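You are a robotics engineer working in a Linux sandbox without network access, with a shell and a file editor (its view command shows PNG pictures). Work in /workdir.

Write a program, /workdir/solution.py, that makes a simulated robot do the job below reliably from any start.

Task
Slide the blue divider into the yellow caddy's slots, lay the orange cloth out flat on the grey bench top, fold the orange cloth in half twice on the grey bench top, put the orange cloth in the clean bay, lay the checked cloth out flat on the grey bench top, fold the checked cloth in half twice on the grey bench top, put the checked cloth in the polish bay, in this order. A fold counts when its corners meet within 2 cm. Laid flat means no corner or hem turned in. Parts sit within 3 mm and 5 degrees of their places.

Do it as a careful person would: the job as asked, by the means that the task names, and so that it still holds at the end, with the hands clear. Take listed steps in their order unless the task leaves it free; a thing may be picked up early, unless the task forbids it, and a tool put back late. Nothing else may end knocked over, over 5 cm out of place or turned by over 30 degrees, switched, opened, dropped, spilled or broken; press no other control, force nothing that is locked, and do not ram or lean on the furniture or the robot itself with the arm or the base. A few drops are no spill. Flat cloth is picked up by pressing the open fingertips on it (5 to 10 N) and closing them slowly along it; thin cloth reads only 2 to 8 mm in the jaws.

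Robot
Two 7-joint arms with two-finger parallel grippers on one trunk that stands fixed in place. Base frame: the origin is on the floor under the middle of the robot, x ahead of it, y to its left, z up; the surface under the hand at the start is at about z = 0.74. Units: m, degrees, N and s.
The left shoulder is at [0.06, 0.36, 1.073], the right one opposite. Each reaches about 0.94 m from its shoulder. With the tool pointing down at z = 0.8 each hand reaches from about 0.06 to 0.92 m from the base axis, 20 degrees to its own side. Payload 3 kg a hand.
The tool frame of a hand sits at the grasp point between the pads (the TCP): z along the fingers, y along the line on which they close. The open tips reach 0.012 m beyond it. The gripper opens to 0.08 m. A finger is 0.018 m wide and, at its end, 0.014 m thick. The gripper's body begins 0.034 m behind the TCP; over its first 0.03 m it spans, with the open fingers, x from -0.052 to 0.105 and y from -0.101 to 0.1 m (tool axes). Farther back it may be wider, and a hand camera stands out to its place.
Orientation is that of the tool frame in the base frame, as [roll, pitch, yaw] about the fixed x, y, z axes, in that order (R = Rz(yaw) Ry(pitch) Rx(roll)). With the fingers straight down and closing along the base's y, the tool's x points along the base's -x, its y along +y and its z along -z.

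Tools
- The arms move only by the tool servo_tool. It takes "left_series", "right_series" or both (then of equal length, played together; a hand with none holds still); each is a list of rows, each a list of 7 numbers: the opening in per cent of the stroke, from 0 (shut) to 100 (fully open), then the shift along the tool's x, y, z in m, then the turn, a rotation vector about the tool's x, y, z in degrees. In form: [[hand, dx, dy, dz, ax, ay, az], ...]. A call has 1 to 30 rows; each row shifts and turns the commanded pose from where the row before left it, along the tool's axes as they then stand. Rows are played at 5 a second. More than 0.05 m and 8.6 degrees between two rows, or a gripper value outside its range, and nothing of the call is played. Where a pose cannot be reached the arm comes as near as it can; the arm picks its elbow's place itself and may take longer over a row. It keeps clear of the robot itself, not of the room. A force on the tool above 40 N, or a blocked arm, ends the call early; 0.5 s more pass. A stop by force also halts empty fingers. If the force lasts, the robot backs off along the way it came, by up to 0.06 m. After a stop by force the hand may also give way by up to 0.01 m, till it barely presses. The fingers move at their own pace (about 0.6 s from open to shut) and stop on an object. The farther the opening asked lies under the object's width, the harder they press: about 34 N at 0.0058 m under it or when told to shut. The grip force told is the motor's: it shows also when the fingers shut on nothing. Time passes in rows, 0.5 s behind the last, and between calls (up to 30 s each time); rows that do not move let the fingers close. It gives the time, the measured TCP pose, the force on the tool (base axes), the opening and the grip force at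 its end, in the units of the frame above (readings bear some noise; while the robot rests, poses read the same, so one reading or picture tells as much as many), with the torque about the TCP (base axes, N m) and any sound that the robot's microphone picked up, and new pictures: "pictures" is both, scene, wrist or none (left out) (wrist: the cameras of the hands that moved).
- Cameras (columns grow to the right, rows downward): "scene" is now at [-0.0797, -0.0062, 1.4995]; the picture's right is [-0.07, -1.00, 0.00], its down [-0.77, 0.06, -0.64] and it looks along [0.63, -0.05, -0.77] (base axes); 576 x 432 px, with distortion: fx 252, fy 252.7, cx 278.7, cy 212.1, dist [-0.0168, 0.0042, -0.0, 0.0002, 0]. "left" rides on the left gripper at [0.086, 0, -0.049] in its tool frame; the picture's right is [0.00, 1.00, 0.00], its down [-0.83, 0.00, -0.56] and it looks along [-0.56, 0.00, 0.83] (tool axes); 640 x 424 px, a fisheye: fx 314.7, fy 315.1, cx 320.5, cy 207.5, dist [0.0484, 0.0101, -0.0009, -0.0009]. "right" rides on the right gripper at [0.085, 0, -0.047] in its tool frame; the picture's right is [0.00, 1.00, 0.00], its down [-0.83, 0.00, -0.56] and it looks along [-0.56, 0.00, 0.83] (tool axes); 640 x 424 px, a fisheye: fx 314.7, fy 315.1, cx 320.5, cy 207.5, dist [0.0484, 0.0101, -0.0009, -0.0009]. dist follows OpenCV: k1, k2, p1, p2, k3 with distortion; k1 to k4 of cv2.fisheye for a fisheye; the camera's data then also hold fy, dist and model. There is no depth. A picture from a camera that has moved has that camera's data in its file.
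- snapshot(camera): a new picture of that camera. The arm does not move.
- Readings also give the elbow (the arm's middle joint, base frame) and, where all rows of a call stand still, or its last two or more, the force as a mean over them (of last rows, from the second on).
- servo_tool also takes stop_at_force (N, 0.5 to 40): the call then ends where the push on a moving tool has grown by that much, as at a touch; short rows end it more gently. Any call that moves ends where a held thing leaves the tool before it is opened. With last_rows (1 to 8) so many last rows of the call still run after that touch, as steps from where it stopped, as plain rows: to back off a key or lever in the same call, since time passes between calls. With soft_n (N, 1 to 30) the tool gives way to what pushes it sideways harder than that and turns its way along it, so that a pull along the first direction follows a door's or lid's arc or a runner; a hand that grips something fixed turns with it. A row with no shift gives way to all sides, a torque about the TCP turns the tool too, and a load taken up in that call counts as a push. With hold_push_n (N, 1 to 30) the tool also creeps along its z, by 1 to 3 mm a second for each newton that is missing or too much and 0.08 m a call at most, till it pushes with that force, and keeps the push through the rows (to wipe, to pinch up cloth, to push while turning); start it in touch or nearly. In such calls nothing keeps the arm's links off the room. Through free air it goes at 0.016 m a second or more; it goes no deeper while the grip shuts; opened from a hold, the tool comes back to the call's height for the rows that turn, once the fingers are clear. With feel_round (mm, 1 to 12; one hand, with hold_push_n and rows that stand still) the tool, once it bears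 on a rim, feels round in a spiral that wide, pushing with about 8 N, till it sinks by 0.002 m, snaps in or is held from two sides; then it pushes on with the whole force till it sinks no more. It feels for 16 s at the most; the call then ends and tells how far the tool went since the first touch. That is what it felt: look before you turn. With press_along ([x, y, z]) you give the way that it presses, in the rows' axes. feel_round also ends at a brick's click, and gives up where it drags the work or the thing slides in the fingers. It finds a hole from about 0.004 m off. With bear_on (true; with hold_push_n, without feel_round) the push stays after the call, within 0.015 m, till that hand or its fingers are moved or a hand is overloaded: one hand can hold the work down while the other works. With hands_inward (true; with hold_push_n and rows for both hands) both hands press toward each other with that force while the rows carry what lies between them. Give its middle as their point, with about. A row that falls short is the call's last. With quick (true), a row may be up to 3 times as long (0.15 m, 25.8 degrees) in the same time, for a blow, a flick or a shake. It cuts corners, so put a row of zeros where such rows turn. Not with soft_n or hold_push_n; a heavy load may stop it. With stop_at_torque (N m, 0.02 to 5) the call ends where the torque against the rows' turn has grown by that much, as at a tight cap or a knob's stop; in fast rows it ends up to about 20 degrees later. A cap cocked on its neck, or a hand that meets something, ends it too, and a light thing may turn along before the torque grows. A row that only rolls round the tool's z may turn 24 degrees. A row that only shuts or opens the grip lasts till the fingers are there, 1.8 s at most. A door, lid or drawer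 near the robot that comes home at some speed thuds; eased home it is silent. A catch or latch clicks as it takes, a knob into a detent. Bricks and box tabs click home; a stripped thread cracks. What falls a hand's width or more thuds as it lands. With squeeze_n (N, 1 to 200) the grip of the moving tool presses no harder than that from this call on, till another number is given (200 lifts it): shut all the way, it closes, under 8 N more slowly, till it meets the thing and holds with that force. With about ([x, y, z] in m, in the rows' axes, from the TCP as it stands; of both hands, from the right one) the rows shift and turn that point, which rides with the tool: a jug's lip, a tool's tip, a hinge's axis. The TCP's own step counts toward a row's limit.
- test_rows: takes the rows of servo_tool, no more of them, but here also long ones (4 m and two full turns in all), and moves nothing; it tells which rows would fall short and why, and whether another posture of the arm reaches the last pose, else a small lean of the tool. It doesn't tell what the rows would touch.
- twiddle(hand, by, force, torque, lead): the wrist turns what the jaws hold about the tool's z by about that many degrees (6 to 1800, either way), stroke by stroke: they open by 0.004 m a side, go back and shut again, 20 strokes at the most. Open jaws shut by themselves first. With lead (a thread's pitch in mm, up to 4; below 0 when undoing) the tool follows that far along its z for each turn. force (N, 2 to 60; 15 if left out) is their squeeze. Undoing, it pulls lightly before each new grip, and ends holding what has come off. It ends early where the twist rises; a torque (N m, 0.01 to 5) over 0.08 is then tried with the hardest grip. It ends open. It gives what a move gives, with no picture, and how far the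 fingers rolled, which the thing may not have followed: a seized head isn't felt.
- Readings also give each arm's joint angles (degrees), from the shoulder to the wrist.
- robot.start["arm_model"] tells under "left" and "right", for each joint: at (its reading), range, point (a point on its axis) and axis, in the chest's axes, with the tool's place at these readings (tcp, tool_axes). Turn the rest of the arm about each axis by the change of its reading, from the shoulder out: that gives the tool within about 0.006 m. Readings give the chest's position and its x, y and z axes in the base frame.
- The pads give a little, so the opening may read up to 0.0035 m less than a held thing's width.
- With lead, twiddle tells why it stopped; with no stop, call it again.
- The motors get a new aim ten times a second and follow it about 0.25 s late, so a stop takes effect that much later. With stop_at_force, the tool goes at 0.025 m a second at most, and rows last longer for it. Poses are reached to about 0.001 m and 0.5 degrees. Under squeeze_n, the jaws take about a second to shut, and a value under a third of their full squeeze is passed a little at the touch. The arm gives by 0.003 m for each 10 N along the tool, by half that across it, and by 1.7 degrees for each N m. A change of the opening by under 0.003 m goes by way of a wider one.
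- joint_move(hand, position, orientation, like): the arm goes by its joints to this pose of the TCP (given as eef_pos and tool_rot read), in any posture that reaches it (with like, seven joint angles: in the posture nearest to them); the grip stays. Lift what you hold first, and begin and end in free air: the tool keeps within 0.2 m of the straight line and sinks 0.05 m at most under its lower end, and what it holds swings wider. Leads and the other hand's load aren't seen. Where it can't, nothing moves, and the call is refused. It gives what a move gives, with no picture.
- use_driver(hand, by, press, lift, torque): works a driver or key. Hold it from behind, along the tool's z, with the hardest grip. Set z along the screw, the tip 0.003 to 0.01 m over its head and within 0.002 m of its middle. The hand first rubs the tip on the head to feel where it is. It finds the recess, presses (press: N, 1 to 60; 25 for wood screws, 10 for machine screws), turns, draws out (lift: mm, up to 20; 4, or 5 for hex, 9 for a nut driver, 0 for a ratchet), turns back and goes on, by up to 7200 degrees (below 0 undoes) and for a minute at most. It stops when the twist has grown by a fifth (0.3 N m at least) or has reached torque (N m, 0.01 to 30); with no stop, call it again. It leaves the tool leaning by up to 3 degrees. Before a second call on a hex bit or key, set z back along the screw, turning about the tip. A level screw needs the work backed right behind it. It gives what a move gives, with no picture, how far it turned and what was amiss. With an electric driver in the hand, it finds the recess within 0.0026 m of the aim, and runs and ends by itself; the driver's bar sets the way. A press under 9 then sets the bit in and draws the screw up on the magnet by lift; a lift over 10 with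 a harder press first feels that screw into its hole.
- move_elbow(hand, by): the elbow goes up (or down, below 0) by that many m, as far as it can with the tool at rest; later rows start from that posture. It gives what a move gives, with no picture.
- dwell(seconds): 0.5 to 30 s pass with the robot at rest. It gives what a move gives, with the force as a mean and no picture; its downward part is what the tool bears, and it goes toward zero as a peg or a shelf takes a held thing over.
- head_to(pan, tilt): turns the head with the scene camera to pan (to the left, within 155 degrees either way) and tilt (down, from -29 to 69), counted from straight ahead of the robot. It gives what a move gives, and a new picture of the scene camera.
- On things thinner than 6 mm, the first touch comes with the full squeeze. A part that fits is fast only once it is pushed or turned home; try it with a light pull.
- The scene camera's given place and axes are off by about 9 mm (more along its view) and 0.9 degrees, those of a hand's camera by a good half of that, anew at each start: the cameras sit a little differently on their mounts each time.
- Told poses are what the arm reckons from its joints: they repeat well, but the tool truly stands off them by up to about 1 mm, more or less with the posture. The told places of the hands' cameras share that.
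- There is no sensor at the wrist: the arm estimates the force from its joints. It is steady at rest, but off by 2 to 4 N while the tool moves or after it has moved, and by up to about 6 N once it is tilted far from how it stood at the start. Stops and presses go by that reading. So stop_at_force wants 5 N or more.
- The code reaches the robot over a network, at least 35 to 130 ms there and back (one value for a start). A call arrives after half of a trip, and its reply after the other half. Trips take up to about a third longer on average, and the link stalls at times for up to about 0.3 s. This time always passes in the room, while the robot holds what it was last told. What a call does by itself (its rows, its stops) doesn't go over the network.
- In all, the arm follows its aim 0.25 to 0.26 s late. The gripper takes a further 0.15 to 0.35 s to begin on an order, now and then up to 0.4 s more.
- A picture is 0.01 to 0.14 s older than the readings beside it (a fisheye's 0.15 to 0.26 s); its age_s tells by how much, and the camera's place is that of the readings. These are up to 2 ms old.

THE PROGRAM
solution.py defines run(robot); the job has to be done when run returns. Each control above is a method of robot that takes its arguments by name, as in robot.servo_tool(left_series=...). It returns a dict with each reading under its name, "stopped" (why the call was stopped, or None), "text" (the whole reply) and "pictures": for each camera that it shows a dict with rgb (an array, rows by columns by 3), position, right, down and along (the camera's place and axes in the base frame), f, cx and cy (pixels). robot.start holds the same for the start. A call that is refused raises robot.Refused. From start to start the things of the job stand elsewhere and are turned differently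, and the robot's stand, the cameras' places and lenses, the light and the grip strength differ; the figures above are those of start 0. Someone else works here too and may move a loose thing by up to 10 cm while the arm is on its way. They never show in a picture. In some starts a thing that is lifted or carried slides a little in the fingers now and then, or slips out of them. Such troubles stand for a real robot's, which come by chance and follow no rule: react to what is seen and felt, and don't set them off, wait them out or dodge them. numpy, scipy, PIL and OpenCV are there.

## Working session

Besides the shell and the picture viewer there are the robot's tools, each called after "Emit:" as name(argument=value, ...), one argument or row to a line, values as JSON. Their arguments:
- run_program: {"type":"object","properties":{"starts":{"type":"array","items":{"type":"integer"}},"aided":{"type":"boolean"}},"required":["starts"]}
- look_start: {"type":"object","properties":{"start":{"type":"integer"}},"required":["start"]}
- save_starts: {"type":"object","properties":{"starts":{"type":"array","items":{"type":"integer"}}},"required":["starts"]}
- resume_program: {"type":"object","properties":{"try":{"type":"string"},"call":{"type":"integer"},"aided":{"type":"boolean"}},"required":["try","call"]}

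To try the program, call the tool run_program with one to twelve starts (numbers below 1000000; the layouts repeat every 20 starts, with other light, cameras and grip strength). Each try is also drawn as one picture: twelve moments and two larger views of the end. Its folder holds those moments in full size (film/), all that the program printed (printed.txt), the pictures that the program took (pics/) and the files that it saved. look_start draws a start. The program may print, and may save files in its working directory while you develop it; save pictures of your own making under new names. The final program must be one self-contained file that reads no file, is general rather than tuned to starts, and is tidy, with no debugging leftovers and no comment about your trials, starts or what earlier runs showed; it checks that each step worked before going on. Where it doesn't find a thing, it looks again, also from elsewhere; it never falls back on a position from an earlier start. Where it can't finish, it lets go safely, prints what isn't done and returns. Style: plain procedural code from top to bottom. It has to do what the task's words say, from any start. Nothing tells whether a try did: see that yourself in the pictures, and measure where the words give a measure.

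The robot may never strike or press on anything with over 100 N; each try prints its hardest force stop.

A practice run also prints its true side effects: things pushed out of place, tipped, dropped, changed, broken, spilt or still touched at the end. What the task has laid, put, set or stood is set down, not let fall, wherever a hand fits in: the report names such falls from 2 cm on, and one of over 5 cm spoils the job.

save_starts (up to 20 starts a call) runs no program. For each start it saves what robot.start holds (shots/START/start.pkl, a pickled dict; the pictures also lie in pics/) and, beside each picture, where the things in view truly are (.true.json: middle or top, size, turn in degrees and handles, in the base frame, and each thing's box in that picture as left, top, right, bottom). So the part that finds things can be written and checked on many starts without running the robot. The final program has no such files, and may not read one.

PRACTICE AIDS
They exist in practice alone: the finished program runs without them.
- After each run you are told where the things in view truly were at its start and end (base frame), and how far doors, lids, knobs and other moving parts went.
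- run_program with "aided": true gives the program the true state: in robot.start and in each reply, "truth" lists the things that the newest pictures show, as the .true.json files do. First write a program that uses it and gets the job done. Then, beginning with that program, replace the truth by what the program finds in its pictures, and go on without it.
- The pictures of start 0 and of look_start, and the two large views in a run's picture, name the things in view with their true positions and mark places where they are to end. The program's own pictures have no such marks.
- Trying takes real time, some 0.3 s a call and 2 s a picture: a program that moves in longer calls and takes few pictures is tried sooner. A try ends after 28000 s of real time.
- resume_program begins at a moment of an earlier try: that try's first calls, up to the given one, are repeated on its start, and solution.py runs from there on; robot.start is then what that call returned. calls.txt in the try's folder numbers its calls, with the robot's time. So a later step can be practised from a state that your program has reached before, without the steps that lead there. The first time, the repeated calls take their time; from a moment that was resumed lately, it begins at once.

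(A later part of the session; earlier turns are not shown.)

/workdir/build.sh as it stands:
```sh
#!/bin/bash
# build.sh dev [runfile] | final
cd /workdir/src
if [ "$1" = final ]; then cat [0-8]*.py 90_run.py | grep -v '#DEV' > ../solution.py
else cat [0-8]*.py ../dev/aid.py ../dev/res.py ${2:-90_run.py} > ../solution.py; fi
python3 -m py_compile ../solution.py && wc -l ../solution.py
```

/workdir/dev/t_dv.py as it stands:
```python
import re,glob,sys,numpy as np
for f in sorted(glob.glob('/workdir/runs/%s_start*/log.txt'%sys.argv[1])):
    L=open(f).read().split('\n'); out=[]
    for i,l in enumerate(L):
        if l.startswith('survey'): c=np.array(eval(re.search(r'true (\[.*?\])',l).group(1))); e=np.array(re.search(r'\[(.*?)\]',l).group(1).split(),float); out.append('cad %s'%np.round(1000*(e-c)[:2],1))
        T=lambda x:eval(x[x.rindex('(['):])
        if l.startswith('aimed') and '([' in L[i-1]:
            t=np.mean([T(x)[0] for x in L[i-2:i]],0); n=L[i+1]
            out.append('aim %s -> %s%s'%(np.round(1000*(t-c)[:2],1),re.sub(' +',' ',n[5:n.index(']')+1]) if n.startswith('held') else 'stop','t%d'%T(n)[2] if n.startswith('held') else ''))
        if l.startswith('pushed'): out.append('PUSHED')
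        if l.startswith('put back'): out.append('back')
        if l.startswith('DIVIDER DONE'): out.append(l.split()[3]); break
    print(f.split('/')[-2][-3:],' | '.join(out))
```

```bash
cd /workdir; cat src/30_divider.py; cat src/40_cloth.py
```

```text
# ---------------------------------------------------------------- the divider
# W["divider"] is its middle and its axes (along, across, up), W["held"] the same in the left tool's axes.
# It is held off its middle, so that the camera looks straight down its near end onto the caddy's rim.

def divider_heading():
    return bearing(W["divider"][1][:, 0])


def find_divider():
    """Looks for the divider from above with the left hand. True if it is found standing upright."""
    upright = BENCH + 0.006 + DIVIDER[2] / 2
    for offset in ((0, 0.06), (0, 0.30), (0.12, 0.15), (0, -0.15)):
        x, y = W["caddy"][:2] + offset
        picture = view_from("left", lens_at(x, y, 1.18, 0))
        find_caddy(picture)
        marks = divider_marks(picture, np.array([x, y, upright]), 0.45)
        if marks:
            middle, (a, b), angle = cv2.minAreaRect(on_level(picture, marks[0][2], upright).astype(np.float32))
            W["divider"] = (np.array([*middle, upright]), spin(wrap(angle if a > b else angle + 90, -20, 180)))
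            error = fit(marks, divider=(30, 30, 0, 1, 0, 20))
            log("divider found", round(error, 2), np.round(W["divider"][0], 4), round(divider_heading(), 1), truth("blue divider"))  #DEV
            if error < 1.0:
                return True
    return False


def near_end(picture):
    """The ray to the lower corner of the held divider's near end, and the angles at which both its corners show."""
    marks = divider_marks(picture, W["divider"][0], np.inf)
    if not marks:
        return None, np.full(2, np.inf)
    rays = marks[0][2]
    angle = np.degrees(np.arctan2(-rays[:, 1], rays[:, 2]))
    lower = rays[angle > angle.max() - 0.3].mean(0)
    aside = np.abs(rays[:, 0] - lower[0]) * (angle > -10)
    return lower, np.array([angle.max(), angle[aside > aside.max() - 0.0015].mean()])


def take_divider():
    """Grips the upright divider by its top edge and notes how it sits in the fingers."""
    for _ in range(4):
        middle, heading = W["divider"][0], divider_heading()
        marks = divider_marks(view_from("left", np.array([*(middle[:2] - OFF_MIDDLE * toward(heading)), middle[2] + 0.07, heading, 0, 0])), middle, 0.15)
        if not marks or fit(marks, divider=(30, 30, 0, 1, 0, 20)) > 2:
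            return False
        log("divider near", np.round(W["divider"][0], 4), round(divider_heading(), 1), truth("blue divider"))  #DEV
        if np.linalg.norm(W["divider"][0] - middle) < 0.012:
            break
    middle, heading = W["divider"][0], divider_heading()
    W["rest"] = np.array([*(middle[:2] - OFF_MIDDLE * toward(heading)), middle[2] + 0.013, heading, 0, 0])
    W["opening"]["left"] = 0.04
    if move({"left": raised(W["rest"], 0.04)}) and move({"left": W["rest"]}, step=0.005, stop_at_force=10):
        grip(["left"], 0.0, squeeze_n=200)
        picture, hand = photo("left"), pose("left")
        lower, W["angles"] = near_end(picture)
        if lower is not None and 0.001 < width("left") < 0.008:
            corner = on_level(picture, lower[None], middle[2] - DIVIDER[2] / 2)[0]
            middle = np.array([*(corner + DIVIDER[0] / 2 * toward(hand[3])), middle[2]])
            W["held"] = (tool_axes(hand).T @ (middle - hand[:3]), tool_axes(hand).T @ spin(hand[3]))
            log("gripped", np.round(W["held"][0], 4), np.round(W["angles"], 1), np.round(middle, 4), truth("blue divider"))  #DEV
            if abs(W["held"][0][0] + OFF_MIDDLE) < 0.012:
                return True
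    let_go(["left"], 0.04)
    return False


def sits_as_gripped(picture):
    """Whether the divider is still in the fingers and has hardly slid."""
    change = np.abs(near_end(picture)[1] - W["angles"])
    log("held", np.round(change, 1), np.round(W["caddy"], 4), truth("blue divider"))  #DEV
    return width("left") > 0.001 and change[0] < 1.0 and change[1] < 5.0


def holding(xy, height, heading=None):
    """The hand's pose that has the divider level over this place, its lower edge this high over the caddy's rim."""
    axes = spin(W["caddy"][2] - 90 if heading is None else heading) @ W["held"][1].T
    heading, pitch, roll = Rotation.from_matrix(axes * [-1, 1, -1]).as_euler("ZYX", degrees=True)
    middle = np.array([*xy, BENCH + CADDY[2] + height + DIVIDER[2] / 2])
    return np.array([*(middle - axes @ W["held"][0]), heading, -pitch, roll])


def insert_divider():
    """Carries the divider over the caddy, lowers it into the slots and lets go."""
    seat = FLOOR - BENCH - CADDY[2]
    for way, step in ((raised(W["rest"], 0.09), 0.015), (holding(in_caddy(0), 0.045), 0.03)):
        if not (move({"left": way}, step=step, rest=1) and sits_as_gripped(photo("left"))):
            return False
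    for nudge in ((0, 0), (0, 0), (1, 0), (-1, 0), (0, 1.5), (0, -1.5), (2, 0), (-2, 0)):
        for height in (0.015, 0.006, 0.004):
            picture = photo("left")
            if not (find_caddy(picture) and sits_as_gripped(picture)):
                return False
            goal = in_caddy(*np.divide(nudge, 1000))
            move({"left": holding(goal, height)}, step=0.012, rest=1)
        say("aimed", ["left"])  #DEV
        if move({"left": holding(goal, -0.012)}, step=0.002, stop_at_force=6) and sits_as_gripped(photo("left")):
            move({"left": holding(goal, seat - 0.004)}, step=0.004, stop_at_force=10)
            say("pushed", ["left"])  #DEV
            if pose("left")[2] < holding(goal, seat + 0.008)[2]:
                let_go(["left"], 0.04)
                return True
        say("blocked", ["left"])  #DEV
        move({"left": raised(pose("left"), holding(goal, 0.02)[2] - pose("left")[2])}, step=0.015, rest=1)
    return False


def put_back():
    """Stands the divider back on its rest, if the hand still has it, and lets go."""
    if width("left") > 0.001:
        over = raised(W["rest"], 0.13)
        move({"left": [raised(pose("left"), over[2] - pose("left")[2]), over, raised(over, -0.06)]}, step=0.025, rest=1)
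        move({"left": W["rest"]}, step=0.004, stop_at_force=8)
        say("put back", ["left"])  #DEV
        grip(["left"], 0.009)
        aside = np.array([*(0.0015 * toward(W["rest"][3] + 90)), 0, 0, 0, 0])
        move({"left": [pose("left") + side * aside for side in (1, 1, -1, -1, 0)]})
    let_go(["left"], 0.04)


def divider_seated():
    """Looks whether the divider stands in its slots, all the way down."""
    picture = view_from("left", lens_at(*in_caddy(-0.13, 0.02), 1.05, 0, -12))
    find_caddy(picture)
    seat = np.array([*W["caddy"][:2], FLOOR + DIVIDER[2] / 2])
    marks = divider_marks(picture, seat, 0.06)
    if not marks:
        return False
    W["divider"] = (seat, spin(W["caddy"][2] - 90))
    error = fit(marks, divider=(2, 1, 10, 1, 10, 1))
    tilt = np.degrees(np.arccos(min(1.0, W["divider"][1][2, 2])))
    log("seated", round(error, 2), np.round(W["divider"][0] - seat, 4), round(tilt, 1), truth("blue divider"))  #DEV
    return error < 1.5 and np.linalg.norm(W["divider"][0] - seat) < 0.004 and tilt < 4


def fit_divider():
    for _ in range(7):
        if find_divider() and take_divider() and not insert_divider():
            put_back()
        if divider_seated():
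            return True
    return False


# ---------------------------------------------------------------- cloths in pictures

def cloth_in(picture, name, height=0.003):
    """The cloth's outline at this height over the bench, as points 4 mm apart, and whether all of it shows."""
    cell, x0, y0 = 0.002, W["front"] - 0.06, W["wall"] + 0.004
    view, clear = top_view(picture, (x0, x0 + 0.74), (y0, W["caddy"][1] + 0.35), BENCH + height, cell)
    tone = cv2.GaussianBlur(balanced(view), (0, 0), 0.6)
    red, green, blue = np.moveaxis(tone / (tone.mean(2, keepdims=True) + 0.03), 2, 0)
    orange = (red - green > 0.42) & (green > 0.9 * blue)
    if name == "orange":
        mask = orange & (green < 0.66 * red)
    else:
        squares = clear & (green - red > 0.10) & (green - blue > 0.06)
        foreign = grown(orange | (green - blue > 0.45) | (blue - green > 0.2), 3)
        mask = (green - blue > 0.045) & grown(squares, 16) & ~foreign
    mask = cv2.morphologyEx((mask & clear).astype(np.uint8), cv2.MORPH_OPEN, np.ones((3, 3), np.uint8))
    parts = blobs(mask, 600)
    if not parts:
        return None, False
    part = filled(parts[0])
    rim = rim_of(part)[:, ::-1] * cell + [x0, y0]
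    rim = np.mean([np.roll(rim, k, 0) for k in (-1, 0, 1)], axis=0)
    way = np.concatenate([[0], np.cumsum(np.linalg.norm(np.diff(rim, axis=0), axis=1))])
    even = np.arange(0, way[-1], 0.004)
    return np.column_stack([np.interp(even, way, rim[:, k]) for k in (0, 1)]), not (grown(part, 3) & ~clear).any()


def area_of(outline):
    return cv2.contourArea(outline.astype(np.float32))


def centre_of(outline):
    m = cv2.moments(outline.astype(np.float32))
    return np.array([m["m10"], m["m01"]]) / m["m00"]


def depth_in(outline, points):
    """How far each point lies inside the outline."""
    ring = outline.astype(np.float32)
    return np.array([cv2.pointPolygonTest(ring, (float(x), float(y)), True) for x, y in points])


def look_at(name):
    """The cloth's outline, seen from above by the right hand; None if it is nowhere to be seen."""
    middle = np.array([W["front"] + 0.22, W["caddy"][1] - 0.37])
    places = [middle + d for d in ([0, 0], [0.15, -0.25], [0.15, 0.15], [-0.05, 0.28])]
    spot, outline = W["seen"].get(name, middle), None
    for _ in range(6):
        spot, last = np.clip(spot, [0.46, W["wall"] + 0.16], [0.66, W["caddy"][1] - 0.25]), outline
        picture = view_from("right", lens_at(*spot, 1.21, 90))
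        W["picture"] = picture  #DEV
        outline, whole = cloth_in(picture, name)
        if outline is not None:
            W["seen"][name] = spot = (outline.min(0) + outline.max(0)) / 2
        elif places:
            spot = places.pop(0)
        if whole or (outline is None and not places) or (outline is not None and last is not None):
            break
    snapshot_log(name, outline)  #DEV
    return outline


def rectangle_around(outline, size, ahead=0.0):
    """The corners of the rectangle of this size whose sides run along most of the outline.

    Seen roughly along the heading ahead, they come as far left, far right, near right, near left; size is (along, across).
    """
    best = (-np.inf, None)
    for heading in ahead + np.arange(-45, 45, 1.0):
        axes = spin(heading)[:2, :2]
        points = outline @ axes
        low, high = np.percentile(points, [3, 97], axis=0)
        options = np.array([low + size / 2, (low + high) / 2, high - size / 2])
        for middle in ([a, b] for a in options[:, 0] for b in options[:, 1]):
            outside = (np.abs(points - middle) - size / 2).max(1)
            score = np.exp(-(outside / 0.006) ** 2).sum() - (outside > 0.012).sum()
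            if score > best[0]:
                best = (score, (middle + np.array([[1, 1], [1, -1], [-1, -1], [-1, 1]]) * size / 2) @ axes.T)
    return best[1]


def trued(outline, corners):
    """The corners at which the outline's sides meet, each side taken as a straight line near the rectangle's."""
    lines = []
    for a, b in zip(corners, np.roll(corners, -1, 0)):
        p, q = (np.median(nearest(outline, a + np.linspace(*part, 15)[:, None] * (b - a)), axis=0) for part in ((0.08, 0.45), (0.55, 0.92)))
        lines.append(np.cross([*p, 1], [*q, 1]))
    meets = np.cross(np.roll(lines, 1, 0), lines)
    return np.clip(meets[:, :2] / (meets[:, 2:] + 1e-12), corners - 0.1, corners + 0.1)


def nearest(outline, points):
    return outline[np.linalg.norm(outline[None] - points[:, None], axis=2).argmin(1)]


def own_corners(outline, corners):
    """The outline's points that stand out farthest toward the rectangle's corners."""
    outward = corners - corners.mean(0)
    return outline[(outward @ outline.T).argmax(1)]


def sides_of(corners):
    return np.linalg.norm(np.roll(corners, -1, 0) - corners, axis=1)


def measure(outline, size, ahead=0.0):
    """Takes the outline as a four-sided shape of about this size.

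    Gives its corners, how far the outline stays from the worst of them, and how far it strays from the sides.
    """
    corners = trued(outline, rectangle_around(outline, size, ahead))
    sides = np.vstack([a + np.linspace(0.1, 0.9, 17)[:, None] * (b - a) for a, b in zip(corners, np.roll(corners, -1, 0))])
    blunt, inside = (np.linalg.norm(nearest(outline, points) - points, axis=1).max() for points in (corners, sides))
    return corners, blunt, max(inside, -depth_in(corners, outline).min())


def tips_of(outline, trail):
    """The outline's tips, each with a guess (0 to 1) whether it is a corner of the cloth.

    What hung lowest is a corner, so the tips that lie farthest along the trail of the last laying count most.
    """
    before, after = np.roll(outline, 6, 0) - outline, np.roll(outline, -6, 0) - outline
    angle = np.abs(wrap(bearing(before.T) - bearing(after.T), 0))
    hull = cv2.convexHull(outline.astype(np.float32))[:, 0]
    sharpest = angle <= np.min([np.roll(angle, k) for k in range(-5, 6)], axis=0)
    tips = []
    for i in np.flatnonzero(sharpest & (angle < 155) & (depth_in(hull, outline) < 0.008)):
        likely = 0.45 * np.clip((130 - angle[i]) / 35, 0, 1)
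        if trail is not None:
            likely += 0.55 * np.clip(1 - ((outline - outline[i]) @ trail).max() / 0.10, 0, 1)
        tips.append((outline[i], likely))
    return tips
```

```bash
cd /workdir; ls runs | tail -30; cat dev/res.py | cut -c1-400; cat dev/b.sh; nproc; free -g
```

```text
026_start0
027_start0
028_start0
029_start0
030_start0
031_start0
032_start0
033_start0
034_start0
035_start100
035_start101
035_start102
035_start103
035_start104
035_start105
035_start106
035_start107
035_start108
035_start109
035_start110
035_start111
036_start111
037_start111
038_start111
039_start111
040_start111
041_start111
042_start111
043_start111
044_start111
RES={241.4: {'name': 'orange', 'front': 0.34208435888835287, 'wall': -0.5369542169068311, 'caddy': [0.5741319450181103, 0.2505155365018907, 0.058362006211089903], 'mount': {'scene': [0.0, 0.0, 0.0, 0.0, 0.0, 0.0], 'left': [-0.6654260947486519, 1.770433662605897, 3.665647494503297, -0.1310479181949261, 0.4157454791867619, 0.10691973470668001], 'right': [4.317076256791709, -0.3531287347451754, -1.50

import random,os
RND=random.Random(os.urandom(8))
def resume(robot):
    robot=Spy(robot); r=RES[min(RES,key=lambda t:abs(t-robot.start["clock"]))]
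    W.update(robot=robot, now=robot.start, sunk={}, opening={h:float(np.clip(robot.start[h+"_grip_width"],0,STROKE)) for h in HANDS}, seen={r["name"]:np.array(r["seen"])}, chance=np.random.default_rng(RND.randrange(10**6)),
             mount={c:np.array(m) for c,m in r["mount"].items()}, divider=(np.zeros(3), np.eye(3)),front=r["front"],wall=r["wall"],caddy=np.array(r["caddy"]),name=r["name"],bay=dict(clean=BAY,polish=-BAY))
    log("RESUMED",r["tag"]); return r["name"]
#!/bin/bash
# b.sh xNN "k=v,..."
cd /workdir; ./build.sh dev ../dev/$1.py >/dev/null && echo "OVER=dict($2)" >> solution.py && python3 -m py_compile solution.py && echo built
2
               total        used        free      shared  buff/cache   available
Mem:               3           0           3           0           0           3
Swap:              0           0           0
```

```bash
cd /workdir; python3 dev/t_dv.py 035 2>&1 | cut -c1-260 | head -90; cat runs/044_start111/log.txt | cut -c1-260
```

```text
100 cad [0.6 0.4] | back | back | back | back | back | back | back
101 cad [ 1.  -0.3] | aim [0. 0.] -> [0.7 0.1]t0 | PUSHED | t=55(141)
102 cad [-0.2  0.6] | aim [-1.  0.] -> [0.7 0.2]t0 | PUSHED | t=54(140)
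103 cad [0.9 0.2] | aim [0. 0.] -> [0.8 0.2]t0 | PUSHED | t=53(136)
104 cad [0.1 1.4] | aim [-0.5  0. ] -> [1.2 1.3]t1 | aim [-0.5  0.5] -> [2.7 4.3]t6 | back | aim [-1.   0.5] -> [1.1 0.4]t0 | aim [-0.5  0. ] -> [0.9 0.4]t0 | PUSHED | t=112(300)
105 cad [ 0.6 -0.9] | aim [0.5 0.5] -> [0.1 0.1]t0 | PUSHED | t=49(133)
106 cad [0.7 1.2] | aim [-1.  0.] -> [0.6 0.1]t0 | PUSHED | t=51(134)
107 cad [1.2 1.1] | aim [1.  0.5] -> [0.8 0. ]t0 | PUSHED | t=50(134)
108 cad [0.5 1.2] | aim [ 0.  -0.5] -> [0.7 0.1]t0 | PUSHED | t=55(143)
109 cad [0.2 0.9] | aim [-1.5  1. ] -> stop | back | aim [-1.  0.] -> [0.5 0. ]t0 | PUSHED | t=93(247)
110 cad [-1.2  0.5] | back | aim [-0.5 -1. ] -> [2.8 5.5]t6 | back | back | back | aim [ 0. -1.] -> [2.6 5.3]t6 | back | back | back
111 cad [-0.9  1. ] | aim [-1. -1.] -> [0.7 0.5]t0 | PUSHED | t=53(143)
RESUMED 35:111:9
TRY {}
touch #2 t=247(13) | L [0.4952, -0.1006, 0.7574] F[0.2, 2.7, 5.5] w44.0 | R [0.5532, -0.181, 0.7557] F[-1.3, -0.2, 2.4] w43.8 elb 0.22 [7, 33, 11, 126, 18, 28, -127]
RESULT #4 t=253(43) | L [0.4952, -0.1003, 0.7599] F[0.0, 1.2, 0.2] w40.0 | R [0.5541, -0.181, 0.7554] F[-0.3, -0.7, 11.5] w3.5 elb 0.22 [7, 33, 11, 126, 18, 28, -127]
    gathered ora [[379, -176, 743], [600, -15, 743], [603, -14, 741], [381, -174, 741]] open 0.48 top 0.755 sides [273, 4, 274, 3]
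DRAGGED #5 t=255(57) | L [0.512, -0.125, 0.7612] F[0.4, 0.7, -0.1] w40.0 | R [0.5692, -0.2052, 0.7803] F[-0.2, -0.4, -0.3] w3.3 elb 0.21 [4, 30, 10, 124, 17, 33, -128]
    dragged ora [[400, -177, 743], [601, -40, 743], [604, -39, 741], [402, -176, 741]] open 0.45 top 0.78 sides [243, 4, 244, 3]
CLOSED #7 t=258(77) | L [0.5134, -0.1244, 0.7612] F[0.9, 1.5, 1.6] w3.7 | R [0.5692, -0.2052, 0.7803] F[-0.7, -0.7, 0.4] w3.3 elb 0.21 [4, 30, 10, 124, 17, 33, -128]
    closed ora [[408, -165, 743], [584, -42, 742], [589, -41, 741], [408, -165, 741]] open 0.42 top 0.78 sides [215, 5, 219, 2]
LIFTED #9 t=259(89) | L [0.5122, -0.1249, 0.8171] F[-0.5, 0.5, -0.2] w3.7 | R [0.5712, -0.205, 0.8157] F[0.2, -0.7, 0.0] w3.3 elb 0.20 [4, 26, 10, 125, 17, 37, -127]
    lifted ora [[425, -148, 743], [554, -53, 743], [558, -51, 741], [426, -148, 741]] open 0.33 top 0.829 sides [160, 5, 164, 2]
PAIRS [2. 5.]
hoisted #11 t=261(100) | L [0.513, -0.1246, 0.8934] F[-0.1, 0.5, -1.1] w3.7 | R [0.5708, -0.2057, 0.892] F[-0.9, 0.4, -0.4] w3.3 elb 0.20 [3, 16, 11, 126, 16, 45, -125]
    hang ora [[478, -126, 772], [495, -108, 771], [492, -110, 765], [486, -119, 765]] open 0.08 top 0.906 sides [25, 7, 11, 13]
out #13 t=264(130) | L [0.3056, -0.0051, 0.8081] F[-0.4, -2.7, 0.0] w3.7 | R [0.307, -0.1036, 0.8089] F[-0.2, 0.5, 0.3] w3.3 elb 0.24 [15, 14, 20, 149, 36, 45, -91]
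laid #14 t=267(150) | L [0.5127, -0.0051, 0.771] F[0.0, -0.5, 0.2] w3.7 | R [0.5119, -0.1033, 0.7721] F[-2.0, -0.1, 0.6] w3.3 elb 0.26 [17, 29, 13, 134, 35, 13, -96]
look01 #18 t=272(169) elb 0.27 [39, 8, 10, 98, -17, 93, -39]
    seen ora [[410, 25, 747], [419, 25, 741], [410, 23, 743], [408, 23, 745]] open 0.26 top 0.755 sides [11, 9, 3, 3]
FOLDED True blunt 5 stray 2 quad [133. 135. 138. 141.] PAIRS [ 3.  3.  4.  9. 11. 12.]
```

```bash
cd /workdir; python3 dev/t_f2.py 035 2>&1 | cut -c1-220 | head -50; python3 dev/t_f1.py 035 | cut -c1-220 | head -50
```

```text
101 ora 3.6/4.9 > 2.2/4.8 across  -3 along  -0 lag  +8 | across  -1 along  +1 lag +11 F [15, 12] inset 21 off -0 z 0.7577
101 ora 3.7/3.7 > 2.4/2.0 across  +2 along +12 lag +10 | across +12 along  -9 lag +12 F [14, 15] inset 18 off -2 z 0.7577
102 ora 2.2/3.7 > R across  -1 along  -1 lag +10 | across  -2 along  +1 lag +12 F [9, 12] inset 19 off 1 z 0.7564
102 ora 2.6/3.3 > R across  -3 along  +1 lag  +2 | across  -4 along  +4 lag  +5 F [11, 14] inset 16 off -0 z 0.7567
102 ora 2.2/3.7 > R across  -1 along  -1 lag  +5 | across  -4 along  +5 lag  +8 F [4, 7] inset 16 off -0 z 0.7566
102 ora 3.3/3.3 > 3.3/3.3 across  -1 along  -1 lag  +0 | across  -4 along  +5 lag  -0 F [9, 11] inset 17 off -1 z 0.7567
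102 che 2.2/3.3 > R across  +4 along  +4 lag  +1 | across  +3 along  -6 lag +10 F [11, 15] inset 19 off -2 z 0.7564
102 che 4.1/3.3 > 2.2/3.3 across  +4 along  +2 lag  +9 | across  -3 along  +3 lag  +1 F [11, 11] inset 18 off -0 z 0.7564
102 che 2.2/4.8 > R across  -2 along  +6 lag  +1 | across  +3 along  -7 lag  +6 F [9, 13] inset 18 off 0 z 0.7563
102 che 2.2/3.3 > R across  -3 along  +7 lag  -0 | across  -0 along  -3 lag  +1 F [7, 12] inset 17 off -0 z 0.7569
102 che 3.0/3.3 > 3.0/3.3 across  -4 along  +8 lag  +2 | across  +2 along  -6 lag  +2 F [9, 13] inset 18 off -1 z 0.7565
103 ora 6.2/6.9 > R across  -1 along  -1 lag  +9 | across  -2 along  -1 lag +11 F [13, 13] inset 20 off -1 z 0.7564
103 ora 6.2/4.1 > R across  -3 along  +3 lag  +5 | across -12 along  +8 lag  +2 F [11, 14] inset 18 off -2 z 0.7565
103 ora 5.5/7.1 > R across  -3 along  +2 lag  +5 | across -14 along  +9 lag  +0 F [12, 14] inset 19 off -2 z 0.7566
103 ora 6.2/6.9 > R across  -2 along  +2 lag  +7 | across -15 along  +8 lag  +3 F [13, 14] inset 17 off -2 z 0.7565
103 ora 2.3/5.3 > R across  -1 along  -1 lag  +7 | across  -2 along  +3 lag  +7 F [12, 16] inset 19 off 2 z 0.7565
103 ora 4.8/3.9 > 2.3/3.7 across  -3 along  +2 lag  +7 | across  -5 along  +7 lag  +1 F [12, 15] inset 20 off -1 z 0.7563
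105 ora 3.4/4.1 > 2.7/4.1 across  +1 along  -4 lag +17 | across  +2 along  -4 lag  -8 F [14, 13] inset 21 off 3 z 0.7564
105 ora 2.7/5.1 > R across  +1 along  -4 lag +11 | across  -1 along  +7 lag  +8 F [9, 10] inset 19 off 0 z 0.7565
105 ora 2.4/4.1 > R across  -2 along  +0 lag  +8 | across  -2 along  +8 lag  +6 F [10, 8] inset 17 off 0 z 0.7565
105 ora 3.7/4.1 > 2.7/4.1 across  -5 along  +2 lag  +7 | across  -2 along  +8 lag  +4 F [13, 12] inset 20 off 0 z 0.7564
106 ora 3.1/4.6 > 2.6/4.6 across  +1 along  +1 lag  +8 | across  -1 along  -3 lag +10 F [14, 16] inset 20 off -3 z 0.757
106 ora 2.2/3.3 > R across  -2 along  -1 lag  +8 | across  -1 along  +5 lag  +6 F [9, 14] inset 20 off -3 z 0.7572
106 ora 3.5/3.3 > 2.6/3.3 across  -3 along  +2 lag  -1 | across  -4 along +10 lag  -2 F [11, 19] inset 21 off -1 z 0.7572
106 ora 2.4/3.5 > R across  -0 along  +6 lag  +6 | across  -0 along  -3 lag +11 F [12, 14] inset 22 off -2 z 0.7572
106 ora 3.7/3.7 > 3.3/3.5 across  -2 along +10 lag  -3 | across +10 along  -8 lag  -1 F [12, 15] inset 21 off -1 z 0.7572
107 ora 3.6/4.7 > 2.3/4.7 across  -2 along  +5 lag  +7 | across  +3 along  -4 lag +10 F [11, 12] inset 19 off -2 z 0.7564
108 ora 4.0/3.9 > 4.0/3.9 across  +3 along  +2 lag  +1 | across  -2 along  -1 lag  +1 F [11, 14] inset 17 off -1 z 0.7555
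108 che 2.2/3.7 > R across  +3 along  -2 lag +11 | across  +0 along  +5 lag  +7 F [9, 12] inset 18 off 1 z 0.7554
108 che 2.2/3.7 > R across  +2 along  +2 lag  +6 | across  -2 along  +8 lag  +3 F [9, 13] inset 18 off -1 z 0.7551
108 che 2.2/3.6 > R across  +3 along  +2 lag  +7 | across  -4 along  +8 lag  +2 F [7, 12] inset 18 off -0 z 0.7552
108 che 2.2/3.7 > R across  +2 along  +3 lag  +6 | across  -3 along  +7 lag  +4 F [11, 15] inset 16 off -1 z 0.7552
108 che 3.7/2.2 > R across  +1 along +12 lag  +0 | across  -4 along +10 lag  -6 F [12, 13] inset 18 off 2 z 0.7554
108 che 3.3/2.2 > R across  -0 along +11 lag  -1 | across  +3 along  -4 lag  +2 F [11, 14] inset 17 off -0 z 0.7556
108 che 3.6/2.1 > R across  -1 along +11 lag  +1 | across  +2 along  -2 lag  +0 F [8, 14] inset 19 off 1 z 0.7554
108 che 3.7/2.9 > 3.7/2.9 across  +2 along -10 lag  -1 | across  +3 along  -3 lag  +2 F [10, 14] inset 19 off 2 z 0.7554
111 ora 2.2/2.9 > R across  +0 along  -1 lag  +7 | across  -0 along  +2 lag  +9 F [14, 12] inset 19 off 0 z 0.757
111 ora 2.2/3.1 > R across  -1 along  -1 lag  +8 | across  -0 along  +2 lag  +6 F [11, 9] inset 18 off 0 z 0.7572
111 ora 2.2/4.0 > R across  -3 along  +4 lag  +3 | across  -1 along  +5 lag  +4 F [14, 12] inset 17 off -1 z 0.7569
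111 ora 2.4/4.0 > R across  -4 along  +5 lag  +4 | across  -2 along  +5 lag  +3 F [14, 12] inset 16 off -1 z 0.7569
101 look11 ora 2.4/2.4 off  +0 len 277 in 21 moved +19 -18 | off  -7 len 260 in 17 moved +20 -16 open 1.0 [8, 7] FOLDED True   [ 3. 7. 27
101 look23 ora 2.4/2.4 off  -1 len 276 in 19 moved +35 -18 | off  +4 len 276 in 19 moved +17 -21 open 1.0 [10, 6] FOLDED True   [ 15. 16. 
102 look08 ora 2.2/2.2 off  -2 len 278 in 19 moved +20 -18 | off  +1 len 277 in 21 moved +19 -18 open 1.0 [7, 6] FOLDED True   [ 2. 3. 27
102 look17 che 3.3/2.2 off  +3 len 276 in 16 moved +25 -19 | off  +2 len 264 in 22 moved +14 -15 open 0.98 [8, 6] FOLDED True   [ 6. 7. 26
102 look28 che 2.2/3.0 off  +2 len 276 in 18 moved +20 -19 | off  +0 len 274 in 19 moved +19 -18 open 1.0 [6, 8] FOLDED True   [ 7. 10. 2
103 look11 ora 2.3/8.0 off  -7 len 263 in 16 moved +20 -18 | off  +1 len 270 in 18 moved +20 -17 open 1.0 [5, 10] RESTORED 
103 look14 ora 5.7/3.2 off  -6 len 264 in 15 moved +21 -17 | off  +0 len 269 in 19 moved +18 -20 open 0.99 [7, 9] RESTORED 
103 look17 ora 2.3/2.3 off  -6 len 263 in 17 moved +19 -18 | off  +0 len 269 in 19 moved +19 -20 open 1.0 [8, 8] FOLDED True   [ 2. 14. 2
103 look28 ora 2.3/2.5 off  +1 len 275 in 21 moved +19 -20 | off  +2 len 275 in 13 moved +18 -21 open 0.99 [5, 9] FOLDED True   [ 6. 11. 2
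104 look06 ora 5.3/2.4 off  +4 len 276 in 15 moved +22 -12 | off  +1 len 272 in 22 moved +19 -19 open 0.98 [8, 5] FOLDED False  [ 17. 32. 
104 look10 ora 4.9/10.9 off  -0 len 277 in 19 moved +20 -19 | off  -5 len 257 in 21 moved +20 -19 open 0.99 [9, 8] RESTORED 
104 look13 ora 2.4/10.9 off  -2 len 277 in 20 moved +20 -18 | off  -3 len 257 in 19 moved +19 -16 open 0.99 [7, 9] RESTORED 
104 look18 ora 2.4/10.9 off  -1 len 276 in 21 moved +20 -18 | off  -4 len 255 in 20 moved +18 -16 open 1.0 [6, 8] RESTORED 
104 look23 ora 2.4/10.9 off  -0 len 276 in 21 moved +19 -19 | off  -5 len 255 in 19 moved +19 -16 open 0.99 [8, 14] RESTORED 
105 look06 ora 2.4/2.4 off  +3 len 275 in 19 moved +24  -9 | off  +1 len 273 in 20 moved +16 -17 open 0.99 [4, 4] FOLDED False  [ 15. 32. 
105 look13 ora 2.4/2.4 off  +1 len 274 in 22 moved +19 -20 | off  +1 len 272 in 19 moved +18 -18 open 1.0 [9, 6] FOLDED True   [ 4. 4. 27
105 look23 ora 2.4/2.4 off  -7 len 256 in 21 moved +18 -14 | off  +3 len 276 in 16 moved +20 -18 open 0.99 [7, 6] FOLDED True   [ 4. 7. 27
106 look09 ora 9.9/2.2 off  -6 len 256 in 17 moved +19 -17 | off  -2 len 273 in 23 moved +20 -20 open 0.97 [8, 7] RESTORED 
106 look12 ora 9.9/2.2 off  -6 len 255 in 18 moved +19 -16 | off  -1 len 273 in 22 moved +19 -20 open 0.96 [8, 9] RESTORED 
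106 look15 ora 2.2/2.2 off  -8 len 255 in 17 moved +18 -20 | off  -1 len 271 in 22 moved +17 -18 open 0.98 [3, 8] FOLDED True   [ 2. 7. 27
106 look21 ora 2.2/2.2 off  -6 len 266 in 18 moved +19 -16 | off  -3 len 273 in 18 moved +19 -16 open 0.98 [8, 8] FOLDED True   [ 5. 6. 27
106 look31 ora 2.2/2.2 off  -2 len 275 in 18 moved +20 -19 | off  +1 len 278 in 20 moved +20 -19 open 0.99 [7, 9] FOLDED True   [ 3. 6. 27
107 look31 ora 2.5/2.5 off  -1 len 272 in 17 moved +20 -17 | off  -0 len 273 in 22 moved +19 -19 open 0.98 [6, 6] FOLDED True   [ 5. 9. 27
108 look06 ora 2.4/2.4 off  +2 len 276 in 18 moved +18 -21 | off  +2 len 274 in 20 moved +20 -19 open 0.99 [5, 5] FOLDED True   [ 3. 5. 27
108 look15 che 2.4/2.4 off  +2 len 275 in 20 moved +18 -17 | off  +4 len 273 in 17 moved +20 -20 open 0.99 [4, 6] FOLDED True   [ 6. 8. 27
108 look31 che 2.5/2.5 off  -0 len 277 in 22 moved +22 -19 | off  +1 len 272 in 19 moved +21 -28 open 1.0 [6, 5] FOLDED True   [ 10. 12. 
109 look20 ora 2.5/2.3 off  -0 len 276 in 18 moved +19 -20 | off  +4 len 269 in 20 moved +24 -13 open 0.99 [8, 10] FOLDED False  [ 16. 28. 
111 look08 ora 2.2/2.2 off  +0 len 277 in 18 moved +19 -20 | off  +3 len 276 in 23 moved +18 -20 open 1.0 [9, 7] FOLDED True   [ 2. 3. 27
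111 look13 ora 2.4/2.2 off  -0 len 275 in 15 moved +20 -19 | off  +3 len 267 in 19 moved +15 -17 open 0.99 [8, 4] FOLDED True   [ 4. 5. 27
111 look26 ora 2.4/2.2 off  +1 len 274 in 19 moved +35 -21 | off  +3 len 273 in 21 moved +23 -13 open 1.0 [8, 7] FOLDED False  [ 17. 29. 
111 look32 ora 2.2/2.2 off  +1 len 276 in 20 moved +18 -21 | off  +0 len 268 in 21 moved +25 -11 open 1.0 [8, 7] FOLDED False  [ 12. 29. 
```

```bash
cd /workdir; python3 dev/t_line.py 035 101 103 104 107 109 2>&1 | cut -c1-1500
```

```text
101  ##DIVIDER 55##[4.9] 3:.28P^[2.6/4.1] 4:.56P[2/2.6] 5:.97H2*[2/2] 6:.74S 7:.98H2**[2/2] 8:.75S 9:.98H2**[2/2] 10:.74S 11:.98 <F1[2/2] 12:ok7> <F2[3.6/4.9] 13:BAD73> 14:.29P^^[2/3.2] 15:.29P[4.9/3.4] 16:.28Pf[2/3.2] 17:.66P^[2/3.4] 18:.68Pf^[2/2.7] 19:.62P[2.6/2.9] 20:.58Pf[2/2] 21:.88H2[2/2] 22:.76S 23:.98 <F1[2/2] 24:ok16> <F2[3.7/3.7] 25:BAD184> 26:.35P[2.9/4.3] 27:.35P[2/2] 28:.42P*[2/4.8] 29:.44Pf[3.2/2] t=875 
```

```bash
cd /workdir; grep -E "held|gripped|put back|divider found|divider near|seated|blocked|aimed|STOP" runs/035_start100/log.txt | cut -c1-200 | head -50; echo; grep -E "held|gripped|put back|divider found|seated|blocked|STOP" runs/035_start110/log.txt | cut -c1-170 | head -70
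```

```text
divider found 0.13 [0.4892 0.4216 0.7795] 19.5 ([0.489, 0.421, 0.78], -70.0, 0)
divider near [0.4888 0.4216 0.7795] 19.3 ([0.489, 0.421, 0.78], -70.0, 0)
gripped [-0.0214  0.0013  0.0125] [32.6  7.8] [0.4881 0.4223 0.7795] ([0.488, 0.421, 0.78], -70.0, 0)
held [0.  3.8] [ 0.4754  0.2505 -0.1579] ([0.488, 0.422, 0.87], -71.0, 0)
held [0.2 8.3] [ 0.4754  0.2505 -0.1579] ([0.475, 0.252, 0.873], -180.0, 0)
put back #25 t=46(117) | L [0.4688, 0.4143, 0.8074] F[0.4, 0.8, -0.3] w3.6 elb 0.20 [8, 8, -2, 127, 1, 45, -75]
divider found 0.11 [0.4891 0.4227 0.7795] 19.3 ([0.489, 0.422, 0.78], -71.0, 0)
divider near [0.489  0.4232 0.7795] 19.1 ([0.489, 0.422, 0.78], -71.0, 0)
gripped [-0.0215  0.0013  0.0131] [32.7  9.4] [0.4879 0.4241 0.7795] ([0.488, 0.423, 0.78], -71.0, 0)
held [0.  5.1] [ 0.4751  0.2506 -0.1413] ([0.489, 0.423, 0.87], -71.0, 0)
put back #43 t=74(181) | L [0.4681, 0.4158, 0.7928] F[-0.4, 0.9, 0.7] w3.6 elb 0.20 [8, 8, -2, 127, 1, 45, -75]
divider found 0.12 [0.489  0.4242 0.7795] 19.1 ([0.488, 0.423, 0.78], -71.0, 0)
divider near [0.4887 0.4245 0.7795] 18.9 ([0.488, 0.423, 0.78], -71.0, 0)
gripped [-0.0212  0.0014  0.013 ] [32.7  9.3] [0.4873 0.4256 0.7795] ([0.488, 0.425, 0.78], -71.0, 1)
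held [ 3.5 18.1] [ 0.4754  0.2507 -0.1689] ([0.471, 0.419, 0.834], -71.0, 41)
put back #61 t=101(240) | L [0.4685, 0.4176, 0.815] F[-0.3, 0.6, -0.2] w3.2 elb 0.20 [8, 8, -2, 127, 1, 45, -75]
divider found 0.21 [0.4947 0.4285 0.7795] 18.7 ([0.494, 0.427, 0.78], -71.0, 0)
divider near [0.4944 0.4286 0.7795] 18.6 ([0.494, 0.427, 0.78], -71.0, 0)
gripped [-0.0208  0.0016  0.0121] [33.2  9.2] [0.4931 0.4299 0.7795] ([0.494, 0.429, 0.78], -71.0, 0)
held [0.  3.1] [ 0.4752  0.2507 -0.1558] ([0.493, 0.428, 0.871], -71.0, 0)
held [0.1 4.2] [ 0.4752  0.2507 -0.1558] ([0.474, 0.252, 0.872], 180.0, 0)
held [0.1 5.7] [ 0.4754  0.2501 -0.0959] ([0.474, 0.252, 0.872], 180.0, 0)
put back #82 t=136(321) | L [0.4721, 0.4216, 0.7919] F[0.1, 0.0, 1.1] w3.6 elb 0.19 [8, 8, -2, 127, 1, 45, -75]
divider found 0.2 [0.4926 0.429  0.7795] 18.5 ([0.492, 0.428, 0.78], -71.0, 0)
divider near [0.4921 0.4291 0.7795] 18.4 ([0.492, 0.428, 0.78], -71.0, 0)
gripped [-0.0211  0.0014  0.0136] [32.9  7.8] [0.4912 0.4299 0.7795] ([0.492, 0.429, 0.78], -72.0, 0)
held [0. 4.] [ 0.4756  0.2505 -0.1458] ([0.49, 0.429, 0.869], -71.0, 0)
held [0. 0.] [ 0.4756  0.2505 -0.1458] ([0.474, 0.252, 0.872], -180.0, 0)
held [0.  1.1] [ 0.4753  0.2503 -0.6147] ([0.474, 0.252, 0.872], 180.0, 0)
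held [0.2 3.3] [ 0.4752  0.2501 -0.1098] ([0.474, 0.251, 0.843], 179.0, 0)
held [0.2 5.5] [ 0.4753  0.2503 -0.0994] ([0.475, 0.251, 0.834], 180.0, 0)
put back #107 t=174(414) | L [0.4707, 0.4226, 0.7935] F[0.1, 0.7, 0.2] w3.6 elb 0.19 [8, 8, -2, 127, 0, 45, -75]
divider found 0.17 [0.4912 0.4311 0.7795] 18.7 ([0.49, 0.43, 0.78], -71.0, 0)
divider near [0.4907 0.4307 0.7795] 18.6 ([0.49, 0.43, 0.78], -71.0, 0)
gripped [-0.0215  0.0017  0.0128] [32.7  7.5] [0.4897 0.4319 0.7795] ([0.49, 0.431, 0.78], -71.0, 0)
held [0.  0.5] [ 0.4755  0.251  -0.135 ] ([0.49, 0.43, 0.87], -71.0, 0)
held [0.1 8.7] [ 0.4755  0.251  -0.135 ] ([0.474, 0.252, 0.873], 180.0, 0)
put back #127 t=208(487) | L [0.4693, 0.4233, 0.8084] F[0.4, 1.8, 2.2] w3.6 elb 0.20 [8, 8, -2, 127, 0, 44, -75]
divider found 0.15 [0.4846 0.4308 0.7795] 18.4 ([0.484, 0.43, 0.78], -71.0, 0)
divider near [0.4843 0.4312 0.7795] 18.3 ([0.484, 0.43, 0.78], -71.0, 0)
gripped [-0.0205  0.0017  0.0127] [32.9  4.5] [0.4825 0.4332 0.7795] ([0.483, 0.432, 0.78], -72.0, 0)
held [0.  6.6] [ 0.4756  0.2506 -0.1417] ([0.483, 0.431, 0.87], -71.0, 0)
put back #145 t=235(546) | L [0.4646, 0.4242, 0.8083] F[1.2, 0.5, 0.8] w3.6 elb 0.19 [8, 8, -2, 127, 1, 45, -75]

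divider found 0.14 [0.4876 0.35   0.7795] 31.7 ([0.49, 0.349, 0.78], -58.0, 0)
gripped [-0.0213 -0.0005  0.0138] [22.6 -6. ] [0.4884 0.3476 0.7795] ([0.49, 0.349, 0.78], -58.0, 0)
held [0.  6.3] [ 0.4736  0.1504 -0.0038] ([0.49, 0.349, 0.869], -58.0, 0)
put back #23 t=36(92) | L [0.4699, 0.337, 0.7933] F[-0.3, 0.7, 2.8] w3.7 elb 0.27 [2, 8, -8, 127, 2, 45, -87]
divider found 0.12 [0.4882 0.349  0.7795] 31.7 ([0.49, 0.348, 0.78], -58.0, 0)
gripped [-0.0215 -0.0004  0.0128] [22.4  0.5] [0.489  0.347  0.7795] ([0.49, 0.348, 0.78], -58.0, 0)
held [0.  0.2] [0.4738 0.1502 0.0285] ([0.49, 0.348, 0.871], -58.0, 0)
held [0.1 0.2] [0.4738 0.1502 0.0285] ([0.475, 0.148, 0.872], -180.0, 0)
held [0.1 0.4] [0.4737 0.1502 0.0929] ([0.475, 0.148, 0.872], -180.0, 0)
held [0.1 0.3] [0.4734 0.1501 0.0537] ([0.475, 0.149, 0.843], -180.0, 0)
held [0.1 0.4] [0.4735 0.1502 0.1476] ([0.474, 0.149, 0.834], 180.0, 0)
held [2.8 5.5] [0.4735 0.1502 0.1476] ([0.475, 0.147, 0.819], -180.0, 6)
blocked #49 t=67(175) | L [0.4747, 0.1712, 0.8292] F[-1.7, 1.3, 2.2] w3.7 elb 0.27 [2, 8, -8, 128, 1, 44, -86]
held [1.5 4.1] [0.4738 0.1499 0.0675] ([0.475, 0.147, 0.849], -180.0, 5)
put back #53 t=78(204) | L [0.47, 0.3355, 0.7952] F[0.0, -0.3, -0.9] w3.7 elb 0.27 [2, 8, -8, 128, 1, 44, -86]
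divider found 0.13 [0.4897 0.3494 0.7795] 31.9 ([0.492, 0.348, 0.78], -58.0, 0)
gripped [-0.0212 -0.0001  0.0126] [22.5 -5.1] [0.4903 0.347  0.7795] ([0.492, 0.348, 0.78], -58.0, 0)
held [0.1 5.6] [0.4738 0.1503 0.0312] ([0.491, 0.348, 0.871], -58.0, 0)
put back #71 t=105(260) | L [0.4719, 0.3363, 0.7924] F[-0.3, -0.5, -0.1] w3.7 elb 0.27 [2, 8, -8, 127, 2, 45, -86]
divider found 0.13 [0.4892 0.3491 0.7795] 32.0 ([0.492, 0.348, 0.78], -58.0, 0)
gripped [-0.0214 -0.0003  0.0134] [22.6 -9.5] [0.49   0.3469 0.7795] ([0.491, 0.348, 0.78], -58.0, 0)
held [ 0.  10.3] [0.4732 0.1506 0.0221] ([0.492, 0.347, 0.87], -58.0, 0)
put back #89 t=132(323) | L [0.471, 0.3351, 0.7931] F[-3.1, -1.4, 2.3] w3.7 elb 0.27 [2, 8, -8, 127, 2, 45, -87]
divider found 0.12 [0.4893 0.348  0.7795] 32.0 ([0.491, 0.347, 0.78], -58.0, 0)
gripped [-0.0214 -0.0007  0.0135] [22.7  1.2] [0.4899 0.3457 0.7795] ([0.491, 0.347, 0.78], -58.0, 0)
held [0.  0.2] [ 0.4737  0.1503 -0.0109] ([0.491, 0.347, 0.869], -58.0, 0)
held [0.1 0.7] [ 0.4737  0.1503 -0.0109] ([0.474, 0.148, 0.872], 180.0, 1)
held [0.1 0.7] [ 0.4738  0.1509 -0.3688] ([0.474, 0.148, 0.872], 180.0, 0)
held [0.1 0.9] [0.4735 0.1497 0.0628] ([0.475, 0.149, 0.843], -180.0, 1)
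held [0.1 0.9] [0.4736 0.1498 0.0213] ([0.475, 0.149, 0.834], -180.0, 0)
held [2.6 5.3] [0.4736 0.1498 0.0213] ([0.475, 0.148, 0.82], 180.0, 6)
blocked #115 t=162(410) | L [0.4744, 0.1712, 0.8299] F[-1.0, 1.0, 2.7] w3.7 elb 0.27 [2, 8, -8, 127, 2, 45, -86]
held [1.5 4.3] [0.4738 0.1499 0.0548] ([0.474, 0.148, 0.849], 180.0, 5)
put back #119 t=173(437) | L [0.472, 0.3346, 0.8113] F[-1.1, -1.9, 0.6] w3.7 elb 0.27 [2, 8, -8, 127, 2, 45, -86]
divider found 0.14 [0.4915 0.3509 0.7795] 32.5 ([0.493, 0.35, 0.78], -58.0, 0)
gripped [-0.0206 -0.0005  0.0134] [22.9  1.2] [0.4919 0.3484 0.7795] ([0.494, 0.349, 0.78], -58.0, 0)
held [10.2  7.5] [0.4738 0.1503 0.0259] ([0.478, 0.34, 0.833], -58.0, 36)
   STOP call 136 stopped in row 7 (left hand): the held thing left the tool; the commanded pose is now the measured one
   SHORT [[0.001, 0.0, 0.0, 0.059, 0.2, 0.2]] stopped in row 7 (left hand): the held thing left the tool; the commanded pose is now the measured one
put back #137 t=198(494) | L [0.4736, 0.3375, 0.826] F[-1.4, -0.4, -1.7] w0.0 elb 0.27 [2, 8, -8, 127, 2, 45, -86]
divider found 0.12 [0.4133 0.3018 0.7795] 32.0 ([0.414, 0.301, 0.778], -59.0, 3)
gripped [-0.0208  0.0018  0.0124] [22.6  9.5] [0.4156 0.3046 0.7795] ([0.414, 0.301, 0.778], -59.0, 3)
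held [1.9 2. ] [0.4737 0.1504 0.0101] ([0.413, 0.301, 0.869], -59.0, 3)
put back #155 t=225(557) | L [0.3982, 0.2924, 0.8072] F[-0.4, -0.4, -1.5] w3.7 elb 0.27 [2, 8, -7, 127, 2, 45, -86]
```

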